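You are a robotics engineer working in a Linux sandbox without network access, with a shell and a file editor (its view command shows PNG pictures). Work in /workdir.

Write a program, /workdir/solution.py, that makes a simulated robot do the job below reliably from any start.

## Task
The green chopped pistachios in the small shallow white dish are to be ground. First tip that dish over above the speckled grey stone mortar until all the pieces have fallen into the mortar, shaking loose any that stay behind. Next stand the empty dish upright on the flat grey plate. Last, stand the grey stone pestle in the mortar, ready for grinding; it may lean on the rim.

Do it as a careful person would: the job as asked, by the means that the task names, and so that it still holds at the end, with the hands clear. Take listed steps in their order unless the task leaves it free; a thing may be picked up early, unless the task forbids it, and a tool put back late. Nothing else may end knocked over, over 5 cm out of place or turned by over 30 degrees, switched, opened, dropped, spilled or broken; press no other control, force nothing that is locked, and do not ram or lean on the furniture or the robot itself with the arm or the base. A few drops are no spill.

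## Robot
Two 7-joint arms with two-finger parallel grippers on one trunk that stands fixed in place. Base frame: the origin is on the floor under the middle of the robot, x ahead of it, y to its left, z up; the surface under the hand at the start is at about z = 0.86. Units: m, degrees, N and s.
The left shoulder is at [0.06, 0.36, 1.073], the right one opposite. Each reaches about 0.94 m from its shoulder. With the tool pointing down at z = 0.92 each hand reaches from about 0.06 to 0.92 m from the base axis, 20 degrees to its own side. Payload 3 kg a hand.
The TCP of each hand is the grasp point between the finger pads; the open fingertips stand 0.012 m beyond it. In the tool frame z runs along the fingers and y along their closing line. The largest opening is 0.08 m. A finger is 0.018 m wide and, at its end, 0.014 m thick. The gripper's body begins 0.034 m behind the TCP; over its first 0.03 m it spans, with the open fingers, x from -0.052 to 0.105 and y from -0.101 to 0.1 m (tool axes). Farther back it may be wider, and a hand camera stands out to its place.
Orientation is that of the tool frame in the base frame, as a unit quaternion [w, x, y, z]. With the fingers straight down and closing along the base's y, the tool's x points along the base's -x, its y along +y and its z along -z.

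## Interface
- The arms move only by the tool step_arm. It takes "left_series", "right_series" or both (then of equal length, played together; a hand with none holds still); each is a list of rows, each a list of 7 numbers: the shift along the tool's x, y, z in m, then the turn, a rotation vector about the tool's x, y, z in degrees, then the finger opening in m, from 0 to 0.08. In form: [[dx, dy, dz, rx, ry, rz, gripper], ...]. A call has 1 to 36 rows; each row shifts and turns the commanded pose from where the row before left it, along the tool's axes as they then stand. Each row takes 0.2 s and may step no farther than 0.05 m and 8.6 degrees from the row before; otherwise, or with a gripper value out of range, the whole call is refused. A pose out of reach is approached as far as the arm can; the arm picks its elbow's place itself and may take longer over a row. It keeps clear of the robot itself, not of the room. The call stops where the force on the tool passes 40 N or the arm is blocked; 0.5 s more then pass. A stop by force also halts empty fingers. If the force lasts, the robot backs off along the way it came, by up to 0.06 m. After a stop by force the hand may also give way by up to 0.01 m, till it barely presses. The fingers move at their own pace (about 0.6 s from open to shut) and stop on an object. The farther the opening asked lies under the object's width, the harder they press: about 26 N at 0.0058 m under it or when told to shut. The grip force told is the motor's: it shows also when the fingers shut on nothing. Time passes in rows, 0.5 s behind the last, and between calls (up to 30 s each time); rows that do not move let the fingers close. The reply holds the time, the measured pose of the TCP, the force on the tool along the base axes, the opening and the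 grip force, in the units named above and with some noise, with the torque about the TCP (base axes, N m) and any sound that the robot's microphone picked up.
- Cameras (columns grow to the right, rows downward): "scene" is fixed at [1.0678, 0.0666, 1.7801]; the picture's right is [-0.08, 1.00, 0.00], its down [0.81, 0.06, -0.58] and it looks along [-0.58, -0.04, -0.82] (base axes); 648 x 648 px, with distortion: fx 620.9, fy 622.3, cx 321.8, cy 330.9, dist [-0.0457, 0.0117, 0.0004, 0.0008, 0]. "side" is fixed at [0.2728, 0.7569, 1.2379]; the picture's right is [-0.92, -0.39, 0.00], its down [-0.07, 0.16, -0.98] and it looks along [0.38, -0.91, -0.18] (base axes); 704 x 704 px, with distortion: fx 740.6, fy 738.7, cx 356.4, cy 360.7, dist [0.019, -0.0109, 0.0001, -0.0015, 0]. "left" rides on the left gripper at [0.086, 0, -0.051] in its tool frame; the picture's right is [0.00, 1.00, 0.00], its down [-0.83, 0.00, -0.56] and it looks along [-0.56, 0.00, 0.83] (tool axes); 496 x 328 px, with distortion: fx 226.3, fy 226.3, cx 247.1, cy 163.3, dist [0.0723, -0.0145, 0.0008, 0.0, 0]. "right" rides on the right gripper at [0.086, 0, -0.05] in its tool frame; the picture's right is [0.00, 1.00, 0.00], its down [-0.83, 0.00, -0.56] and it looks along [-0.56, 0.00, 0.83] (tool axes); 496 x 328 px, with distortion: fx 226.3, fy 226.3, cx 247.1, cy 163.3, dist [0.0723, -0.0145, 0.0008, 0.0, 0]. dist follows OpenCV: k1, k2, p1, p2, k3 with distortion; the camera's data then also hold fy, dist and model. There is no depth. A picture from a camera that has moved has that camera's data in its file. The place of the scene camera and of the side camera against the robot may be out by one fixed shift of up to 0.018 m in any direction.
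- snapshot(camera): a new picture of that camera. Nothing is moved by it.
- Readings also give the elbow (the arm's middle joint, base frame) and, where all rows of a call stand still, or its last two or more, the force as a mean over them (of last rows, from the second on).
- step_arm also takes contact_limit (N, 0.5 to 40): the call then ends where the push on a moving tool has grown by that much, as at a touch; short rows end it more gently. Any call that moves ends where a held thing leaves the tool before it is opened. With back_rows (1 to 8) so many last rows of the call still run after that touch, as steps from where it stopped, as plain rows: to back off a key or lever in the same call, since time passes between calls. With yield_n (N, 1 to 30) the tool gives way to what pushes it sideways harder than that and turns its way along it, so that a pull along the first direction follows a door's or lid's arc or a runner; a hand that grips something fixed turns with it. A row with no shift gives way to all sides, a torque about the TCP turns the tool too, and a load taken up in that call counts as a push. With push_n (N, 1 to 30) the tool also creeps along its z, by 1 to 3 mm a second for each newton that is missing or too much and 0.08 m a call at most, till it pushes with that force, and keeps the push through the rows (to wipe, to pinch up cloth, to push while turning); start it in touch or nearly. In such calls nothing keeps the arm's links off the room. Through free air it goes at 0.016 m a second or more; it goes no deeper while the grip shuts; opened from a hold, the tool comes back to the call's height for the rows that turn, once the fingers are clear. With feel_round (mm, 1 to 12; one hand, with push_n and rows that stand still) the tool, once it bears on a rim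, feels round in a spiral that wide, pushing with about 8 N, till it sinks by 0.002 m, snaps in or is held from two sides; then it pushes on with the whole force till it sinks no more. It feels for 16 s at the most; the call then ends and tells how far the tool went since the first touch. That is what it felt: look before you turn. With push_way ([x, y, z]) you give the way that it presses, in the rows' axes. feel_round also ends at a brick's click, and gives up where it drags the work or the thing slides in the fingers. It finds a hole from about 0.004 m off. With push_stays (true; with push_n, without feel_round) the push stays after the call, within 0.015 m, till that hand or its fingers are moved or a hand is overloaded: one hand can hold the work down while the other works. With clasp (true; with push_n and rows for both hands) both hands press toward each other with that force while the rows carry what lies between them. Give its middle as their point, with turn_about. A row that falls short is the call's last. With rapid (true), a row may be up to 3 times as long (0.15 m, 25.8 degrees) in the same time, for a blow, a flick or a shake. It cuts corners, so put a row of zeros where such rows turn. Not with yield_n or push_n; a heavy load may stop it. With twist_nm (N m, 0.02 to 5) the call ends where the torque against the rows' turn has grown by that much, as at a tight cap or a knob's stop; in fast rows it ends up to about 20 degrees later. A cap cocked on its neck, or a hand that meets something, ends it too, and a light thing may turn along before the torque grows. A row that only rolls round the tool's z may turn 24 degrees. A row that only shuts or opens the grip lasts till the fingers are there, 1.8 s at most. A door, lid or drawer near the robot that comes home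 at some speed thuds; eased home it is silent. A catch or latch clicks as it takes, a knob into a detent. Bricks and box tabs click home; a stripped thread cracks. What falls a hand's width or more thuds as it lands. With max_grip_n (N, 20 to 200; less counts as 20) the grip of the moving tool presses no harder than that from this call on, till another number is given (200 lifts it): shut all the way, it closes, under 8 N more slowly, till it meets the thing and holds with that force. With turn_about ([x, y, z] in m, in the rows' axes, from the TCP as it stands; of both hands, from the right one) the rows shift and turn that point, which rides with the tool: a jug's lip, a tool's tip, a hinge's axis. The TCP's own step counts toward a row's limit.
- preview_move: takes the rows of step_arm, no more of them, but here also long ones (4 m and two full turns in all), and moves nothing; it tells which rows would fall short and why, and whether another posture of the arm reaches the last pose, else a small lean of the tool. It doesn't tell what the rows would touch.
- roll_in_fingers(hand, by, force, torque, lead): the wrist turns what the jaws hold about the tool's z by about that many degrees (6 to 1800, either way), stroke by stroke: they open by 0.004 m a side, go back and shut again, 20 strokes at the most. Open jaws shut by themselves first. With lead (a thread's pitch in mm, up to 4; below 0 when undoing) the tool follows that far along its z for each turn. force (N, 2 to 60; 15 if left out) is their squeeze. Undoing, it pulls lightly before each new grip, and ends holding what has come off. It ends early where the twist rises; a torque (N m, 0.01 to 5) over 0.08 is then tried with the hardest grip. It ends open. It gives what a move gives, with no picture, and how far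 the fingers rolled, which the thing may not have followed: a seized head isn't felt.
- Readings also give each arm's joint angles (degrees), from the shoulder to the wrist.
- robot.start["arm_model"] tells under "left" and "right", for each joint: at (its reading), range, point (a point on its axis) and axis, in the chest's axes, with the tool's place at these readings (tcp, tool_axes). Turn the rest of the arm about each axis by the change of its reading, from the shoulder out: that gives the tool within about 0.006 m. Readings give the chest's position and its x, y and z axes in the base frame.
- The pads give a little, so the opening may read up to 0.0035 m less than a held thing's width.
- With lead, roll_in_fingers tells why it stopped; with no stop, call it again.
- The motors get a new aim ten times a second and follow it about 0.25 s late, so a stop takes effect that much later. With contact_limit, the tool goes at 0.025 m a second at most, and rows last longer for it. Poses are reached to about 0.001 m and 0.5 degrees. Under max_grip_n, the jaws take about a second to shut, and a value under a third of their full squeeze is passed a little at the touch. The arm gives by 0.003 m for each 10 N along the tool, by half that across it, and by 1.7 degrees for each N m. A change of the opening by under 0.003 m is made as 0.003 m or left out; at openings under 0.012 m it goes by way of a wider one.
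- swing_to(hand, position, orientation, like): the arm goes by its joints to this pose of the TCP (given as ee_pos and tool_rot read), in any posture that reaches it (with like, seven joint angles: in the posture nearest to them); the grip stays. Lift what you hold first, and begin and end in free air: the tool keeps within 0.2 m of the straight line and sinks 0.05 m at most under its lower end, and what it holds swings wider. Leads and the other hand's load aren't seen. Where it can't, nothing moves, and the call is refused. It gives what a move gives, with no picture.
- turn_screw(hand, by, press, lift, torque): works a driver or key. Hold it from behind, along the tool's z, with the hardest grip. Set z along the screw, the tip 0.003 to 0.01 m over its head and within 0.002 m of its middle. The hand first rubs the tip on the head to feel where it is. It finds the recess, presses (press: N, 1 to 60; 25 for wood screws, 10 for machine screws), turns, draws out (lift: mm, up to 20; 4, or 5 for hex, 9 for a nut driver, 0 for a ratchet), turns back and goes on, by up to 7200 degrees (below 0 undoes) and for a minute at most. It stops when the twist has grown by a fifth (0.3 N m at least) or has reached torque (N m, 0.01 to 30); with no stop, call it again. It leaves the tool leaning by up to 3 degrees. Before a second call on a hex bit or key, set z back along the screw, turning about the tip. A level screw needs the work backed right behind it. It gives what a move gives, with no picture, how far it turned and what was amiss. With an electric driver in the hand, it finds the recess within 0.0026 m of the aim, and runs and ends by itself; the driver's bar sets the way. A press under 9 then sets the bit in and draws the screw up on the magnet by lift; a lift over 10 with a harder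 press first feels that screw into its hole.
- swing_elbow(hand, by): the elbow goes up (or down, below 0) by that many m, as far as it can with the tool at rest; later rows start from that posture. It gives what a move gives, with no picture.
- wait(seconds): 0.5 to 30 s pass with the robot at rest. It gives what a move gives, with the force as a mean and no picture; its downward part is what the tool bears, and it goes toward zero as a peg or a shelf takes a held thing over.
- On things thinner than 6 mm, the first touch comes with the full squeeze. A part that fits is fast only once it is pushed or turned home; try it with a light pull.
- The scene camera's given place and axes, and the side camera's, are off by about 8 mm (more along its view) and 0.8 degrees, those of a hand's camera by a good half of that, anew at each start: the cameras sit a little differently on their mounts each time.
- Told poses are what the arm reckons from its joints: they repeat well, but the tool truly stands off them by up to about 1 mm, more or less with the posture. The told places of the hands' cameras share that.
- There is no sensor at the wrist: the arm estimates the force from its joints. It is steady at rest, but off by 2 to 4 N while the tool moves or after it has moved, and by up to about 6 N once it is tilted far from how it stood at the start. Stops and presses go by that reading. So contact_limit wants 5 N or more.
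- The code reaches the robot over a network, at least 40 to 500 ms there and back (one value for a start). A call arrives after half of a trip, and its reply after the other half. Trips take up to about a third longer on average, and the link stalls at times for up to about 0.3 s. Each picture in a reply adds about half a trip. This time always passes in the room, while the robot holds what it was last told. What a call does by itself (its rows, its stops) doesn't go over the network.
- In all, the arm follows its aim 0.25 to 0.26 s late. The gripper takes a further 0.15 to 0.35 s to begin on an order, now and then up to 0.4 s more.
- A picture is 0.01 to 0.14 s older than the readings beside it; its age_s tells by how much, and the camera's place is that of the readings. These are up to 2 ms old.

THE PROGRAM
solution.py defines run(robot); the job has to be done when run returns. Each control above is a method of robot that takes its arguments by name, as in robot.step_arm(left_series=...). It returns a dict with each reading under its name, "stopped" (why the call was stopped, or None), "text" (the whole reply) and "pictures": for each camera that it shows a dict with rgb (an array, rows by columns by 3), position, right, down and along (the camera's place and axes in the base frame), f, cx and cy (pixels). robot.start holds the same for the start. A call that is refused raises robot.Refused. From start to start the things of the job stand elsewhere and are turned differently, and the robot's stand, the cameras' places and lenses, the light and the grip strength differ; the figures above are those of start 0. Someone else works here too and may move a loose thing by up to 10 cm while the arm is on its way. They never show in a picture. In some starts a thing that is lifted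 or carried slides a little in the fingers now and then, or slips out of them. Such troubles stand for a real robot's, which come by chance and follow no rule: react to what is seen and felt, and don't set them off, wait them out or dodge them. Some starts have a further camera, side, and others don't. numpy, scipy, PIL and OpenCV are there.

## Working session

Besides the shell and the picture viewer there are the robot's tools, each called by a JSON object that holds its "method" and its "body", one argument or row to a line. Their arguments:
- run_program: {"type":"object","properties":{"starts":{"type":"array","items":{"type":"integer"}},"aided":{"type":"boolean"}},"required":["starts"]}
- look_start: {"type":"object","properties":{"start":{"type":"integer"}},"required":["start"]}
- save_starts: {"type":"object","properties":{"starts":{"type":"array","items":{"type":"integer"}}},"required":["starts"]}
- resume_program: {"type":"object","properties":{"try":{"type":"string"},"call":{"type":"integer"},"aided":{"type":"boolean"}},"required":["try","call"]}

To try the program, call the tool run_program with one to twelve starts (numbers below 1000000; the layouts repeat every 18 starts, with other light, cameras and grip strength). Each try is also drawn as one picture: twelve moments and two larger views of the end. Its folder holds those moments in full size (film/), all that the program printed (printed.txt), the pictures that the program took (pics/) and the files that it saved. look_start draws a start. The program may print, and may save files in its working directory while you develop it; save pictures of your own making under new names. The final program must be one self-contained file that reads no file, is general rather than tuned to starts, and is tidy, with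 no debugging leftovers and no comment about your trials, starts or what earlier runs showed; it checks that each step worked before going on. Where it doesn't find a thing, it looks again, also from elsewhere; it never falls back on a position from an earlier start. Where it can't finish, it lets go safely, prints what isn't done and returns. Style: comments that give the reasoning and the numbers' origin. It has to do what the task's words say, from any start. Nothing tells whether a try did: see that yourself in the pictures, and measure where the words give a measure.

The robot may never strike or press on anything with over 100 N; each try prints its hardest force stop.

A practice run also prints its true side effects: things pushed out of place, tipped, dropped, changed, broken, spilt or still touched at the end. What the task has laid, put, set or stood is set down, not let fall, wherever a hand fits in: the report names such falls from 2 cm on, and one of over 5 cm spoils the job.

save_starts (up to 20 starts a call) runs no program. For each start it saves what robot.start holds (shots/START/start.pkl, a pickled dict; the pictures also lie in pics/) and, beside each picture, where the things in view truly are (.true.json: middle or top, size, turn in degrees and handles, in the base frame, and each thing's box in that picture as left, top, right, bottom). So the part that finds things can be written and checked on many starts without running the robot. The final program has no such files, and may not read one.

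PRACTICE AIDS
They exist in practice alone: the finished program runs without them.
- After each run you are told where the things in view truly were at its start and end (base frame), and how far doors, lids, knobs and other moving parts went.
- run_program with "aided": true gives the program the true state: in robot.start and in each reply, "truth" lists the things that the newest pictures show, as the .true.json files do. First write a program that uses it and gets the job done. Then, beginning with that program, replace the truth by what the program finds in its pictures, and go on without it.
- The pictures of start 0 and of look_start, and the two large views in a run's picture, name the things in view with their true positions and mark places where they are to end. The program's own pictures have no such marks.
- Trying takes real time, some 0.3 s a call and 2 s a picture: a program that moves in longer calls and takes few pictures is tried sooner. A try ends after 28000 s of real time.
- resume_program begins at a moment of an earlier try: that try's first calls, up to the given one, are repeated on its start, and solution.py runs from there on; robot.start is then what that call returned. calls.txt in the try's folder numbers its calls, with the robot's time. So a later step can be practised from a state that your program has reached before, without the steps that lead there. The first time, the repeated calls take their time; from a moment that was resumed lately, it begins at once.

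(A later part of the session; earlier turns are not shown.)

View /workdir/pics/c.png

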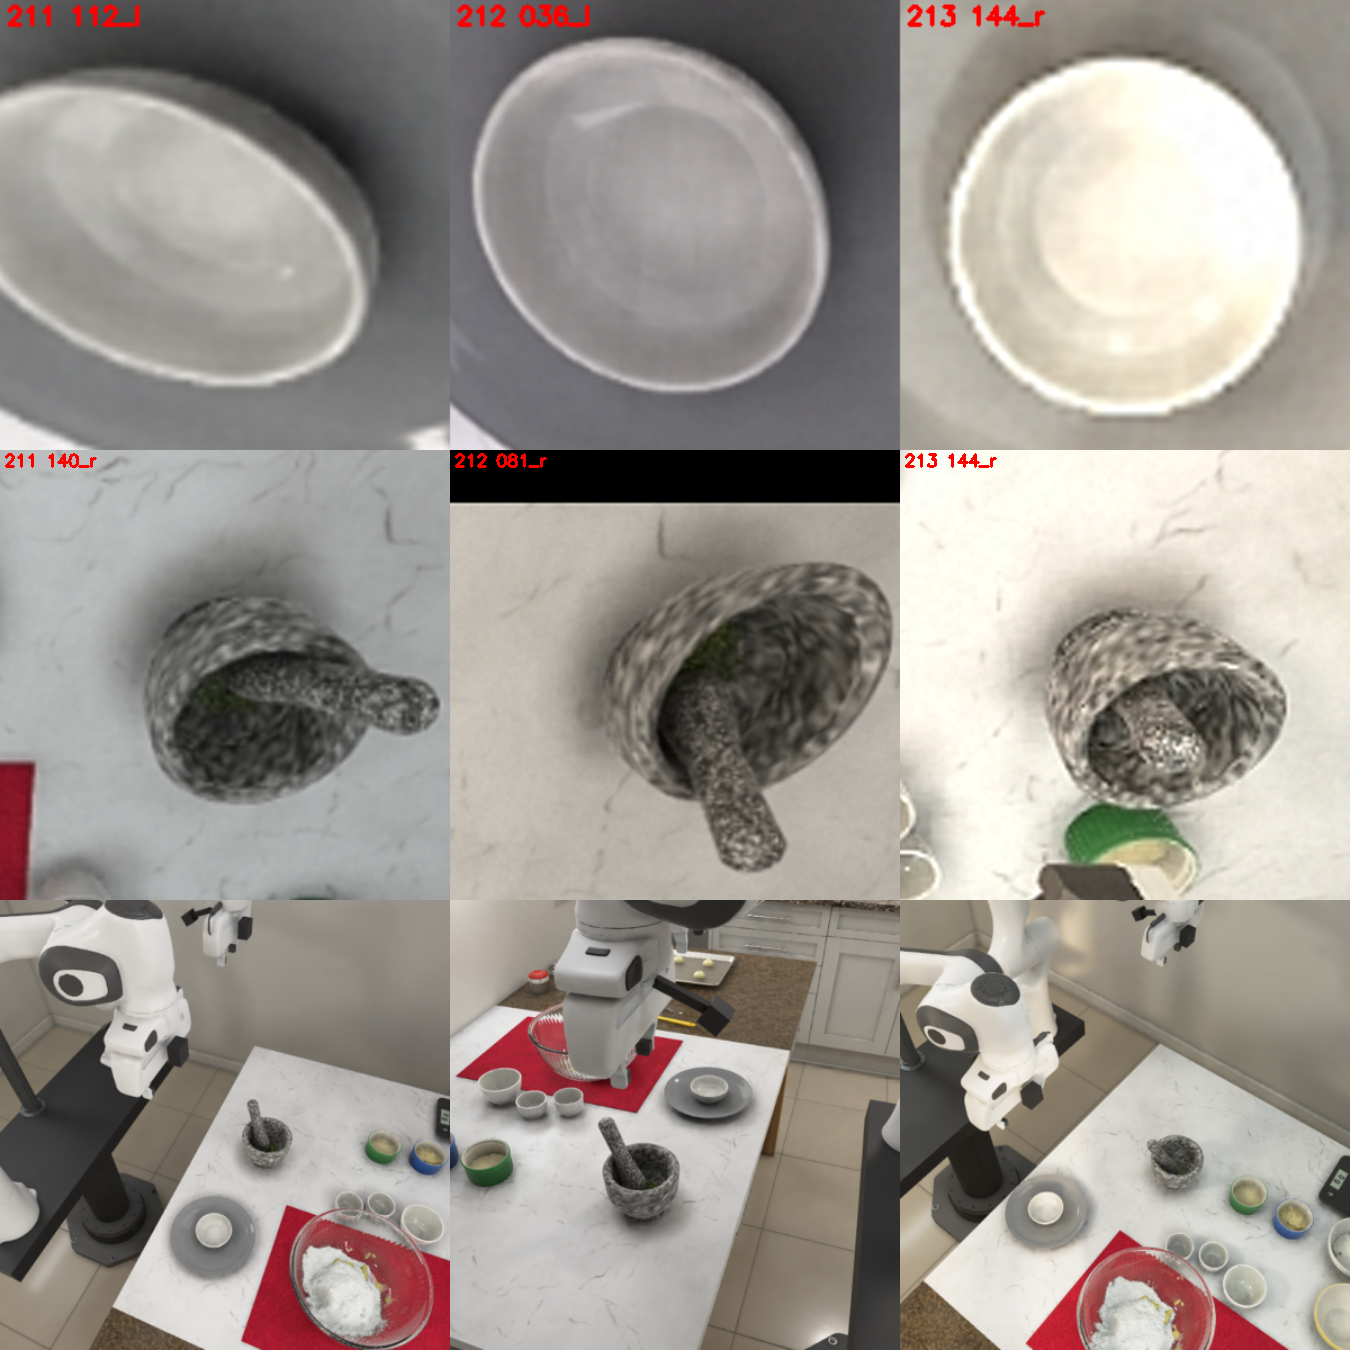

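{"method": "run_program", "body": {
  "starts": [215,216,217]
}}

```text
start 215: the program ran to its end; ended at 160 s after 85 calls; force stops 0; side effects: none; picture: runs/065_start215/film.png
truly, at the start (base frame, m): dish of chopped pistachios middle [0.781, 0.105, 0.875], turned 132.0 degrees; mortar middle [0.605, 0.083, 0.905], turned -164.0 degrees; side plate middle [0.547, -0.174, 0.87], turned 100.0 degrees; pestle middle [0.784, 0.28, 0.879], turned 158.0 degrees; mortar top [0.605, 0.083, 0.884], turned -164.0 degrees
truly, at the end (base frame, m): dish of chopped pistachios middle [0.545, -0.174, 0.881], turned -83.0 degrees; mortar middle [0.605, 0.083, 0.905], turned -164.0 degrees; side plate middle [0.547, -0.174, 0.87], turned 100.0 degrees; pestle middle [0.63, 0.108, 0.956], turned -134.0 degrees; mortar top [0.605, 0.083, 0.884], turned -164.0 degrees
truly, parts that move: utensil drawer slides from 0 (shut) to 340 (open) mm: 0 at the start, 0 to 0 on the way, 0 at the end; kitchen scale tare button slides from 0 (shut) to 2 (open) mm: -0 at the start, -0 to -0 on the way, -0 at the end
The job is done.

start 216: the program ran to its end; ended at 140 s after 94 calls; force stops 0; side effects: none; picture: runs/065_start216/film.png
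truly, at the start (base frame, m): dish of chopped pistachios middle [0.782, 0.055, 0.875], turned 9.0 degrees; mortar middle [0.546, 0.083, 0.905], turned 17.0 degrees; side plate middle [0.545, -0.225, 0.87], turned 159.0 degrees; pestle middle [0.776, 0.217, 0.879], turned 166.0 degrees; mortar top [0.546, 0.083, 0.884], turned 17.0 degrees
truly, at the end (base frame, m): dish of chopped pistachios middle [0.547, -0.221, 0.881], turned -19.0 degrees; mortar middle [0.546, 0.083, 0.905], turned 17.0 degrees; side plate middle [0.545, -0.225, 0.87], turned 159.0 degrees; pestle middle [0.519, 0.053, 0.955], turned 45.0 degrees; mortar top [0.546, 0.083, 0.884], turned 17.0 degrees
truly, parts that move: utensil drawer slides from 0 (shut) to 340 (open) mm: 0 at the start, 0 to 0 on the way, 0 at the end; kitchen scale tare button slides from 0 (shut) to 2 (open) mm: -0 at the start, -0 to -0 on the way, -0 at the end
Trying again: the pestle is no longer where it was.
The job is done.

start 217: the program ran to its end; ended at 124 s after 87 calls; force stops 0; side effects: none; picture: runs/065_start217/film.png
truly, at the start (base frame, m): dish of chopped pistachios middle [0.902, 0.285, 0.875], turned 21.0 degrees; mortar middle [0.542, 0.06, 0.905], turned -108.0 degrees; side plate middle [0.542, -0.156, 0.87], turned -80.0 degrees; pestle middle [0.706, 0.179, 0.879], turned -96.0 degrees; mortar top [0.542, 0.06, 0.884], turned -108.0 degrees; pinch bowl middle [0.863, -0.111, 0.881], turned -90.0 degrees
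truly, at the end (base frame, m): dish of chopped pistachios middle [0.539, -0.16, 0.881], turned -36.0 degrees; mortar middle [0.542, 0.06, 0.905], turned -108.0 degrees; side plate middle [0.542, -0.156, 0.87], turned -80.0 degrees; pestle middle [0.54, 0.02, 0.955], turned 90.0 degrees; mortar top [0.542, 0.06, 0.884], turned -108.0 degrees; pinch bowl middle [0.863, -0.111, 0.881], turned -90.0 degrees
truly, parts that move: kitchen scale tare button slides from 0 (shut) to 2 (open) mm: -0 at the start, -0 to -0 on the way, -0 at the end; utensil drawer slides from 0 (shut) to 340 (open) mm: 0 at the start, 0 to 0 on the way, 0 at the end
The job is done.
```

```bash
cd /workdir; python3 dev/close.py 215:.545,-.174:.605,.083 216:.547,-.221:.546,.083 217:.539,-.16:.542,.06; python3 - <<'EOF'
import cv2, numpy as np, glob
a=cv2.imread('/workdir/pics/a.png')[:, :900]; b=cv2.imread('/workdir/pics/b.png')[:, :1350]
f=[cv2.resize(cv2.imread(sorted(glob.glob(f'/workdir/runs/065_start{s}/film/*.png'))[-1])[:,120:520],(450,450)) for s in (215,216,217)]
cv2.imwrite('/workdir/pics/c.png', np.vstack([cv2.resize(a,(1350,450)), b, np.hstack(f)]))
EOF
cmp solution.py runs/065_start217/solution.py && cmp solution.py runs/061_start200/solution.py && echo same-as-tested
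grep -n -i "open(\|pickle\|truth\|imwrite\|imread\|np.load\|np.save\|debug\|TODO\|print(" solution.py; grep -n -i "#.*\(trial\|\btries\b\|\bruns\?\b\|start [0-9]\|layout\)" solution.py; grep -h "Trying\|Not done\|Giving" runs/06[1-5]_start*/printed.txt | sort | uniq -c
```

```text
same-as-tested
1714:                print(f'Trying again: {trouble}.')
1734:        print(f'Giving up: {failure}.')
1742:    print(f'Not done: {"; ".join(undone)}.' if undone else 'The job is done.')
      1 Not done: some pistachios lie on the table.
      1 Trying again: the dish has shifted in the fingers.
      1 Trying again: the dish is no longer where it was.
      1 Trying again: the left arm stopped: stopped in row 25 (left hand): the held thing left the tool; the commanded pose is now the measured one.
      1 Trying again: the left arm stopped: stopped in row 4 (left hand): the held thing left the tool; the commanded pose is now the measured one.
      5 Trying again: the pestle is no longer where it was.
```

View /workdir/pics/c.png

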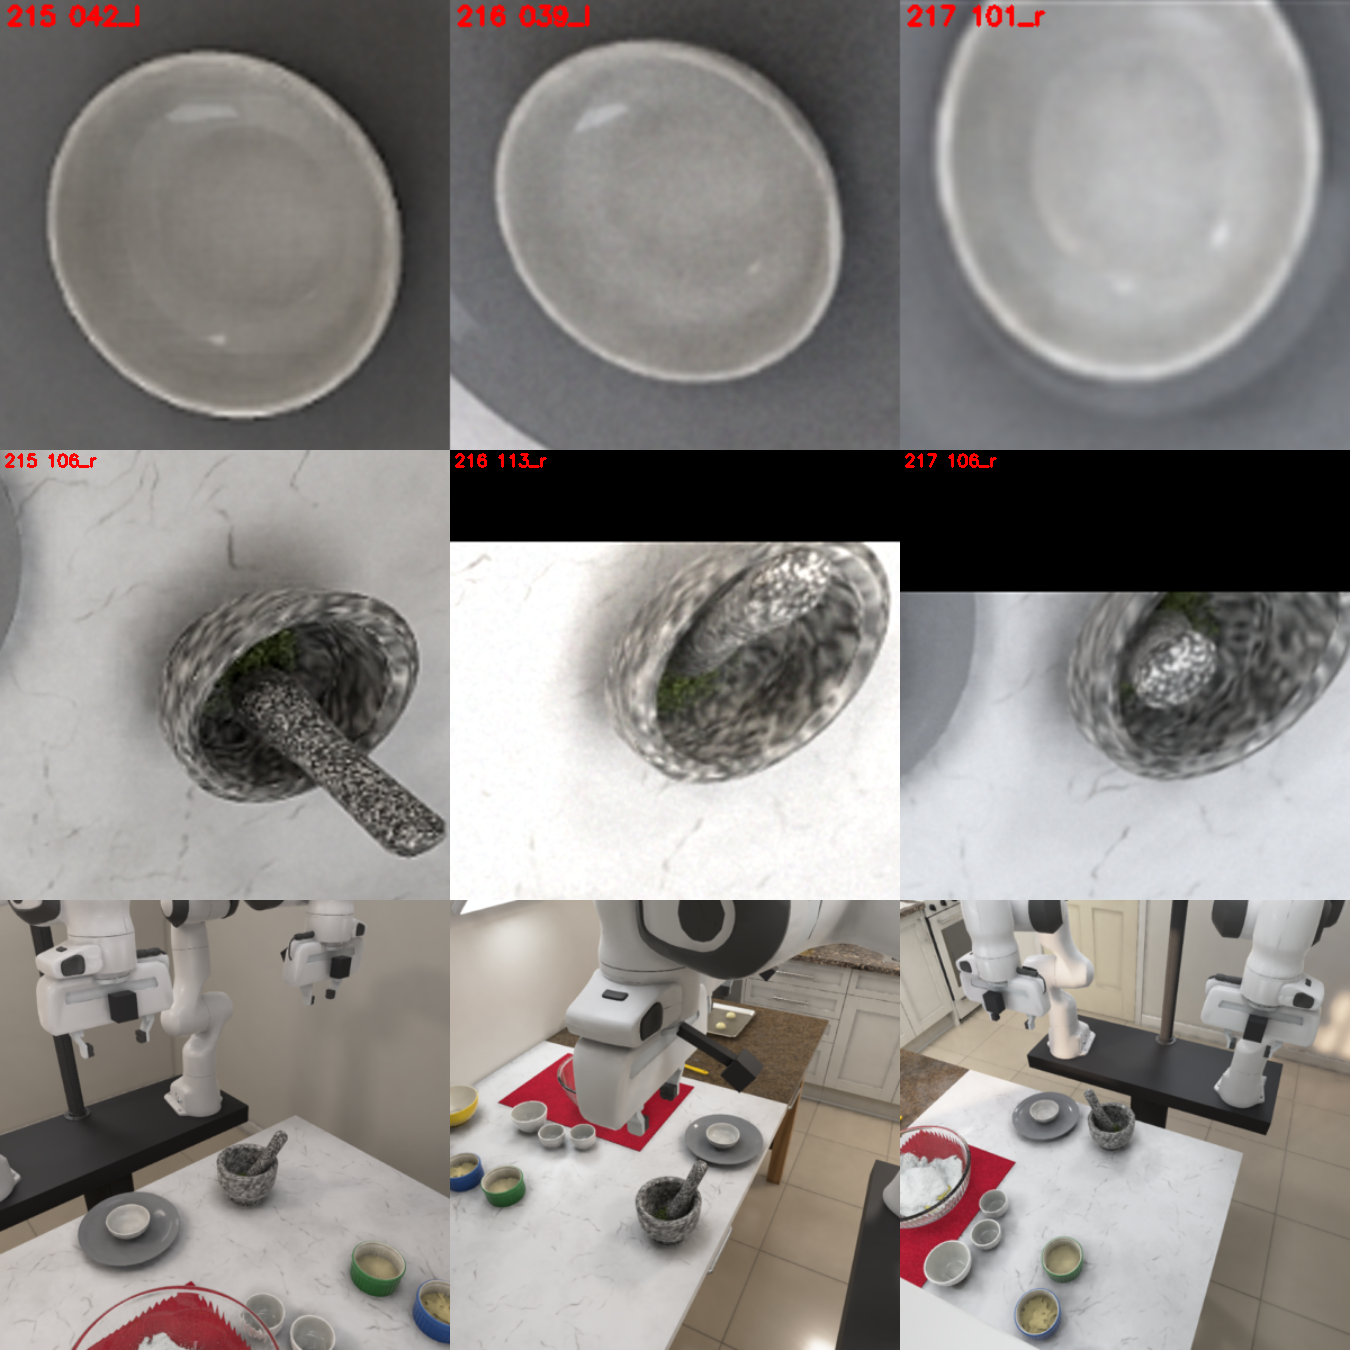

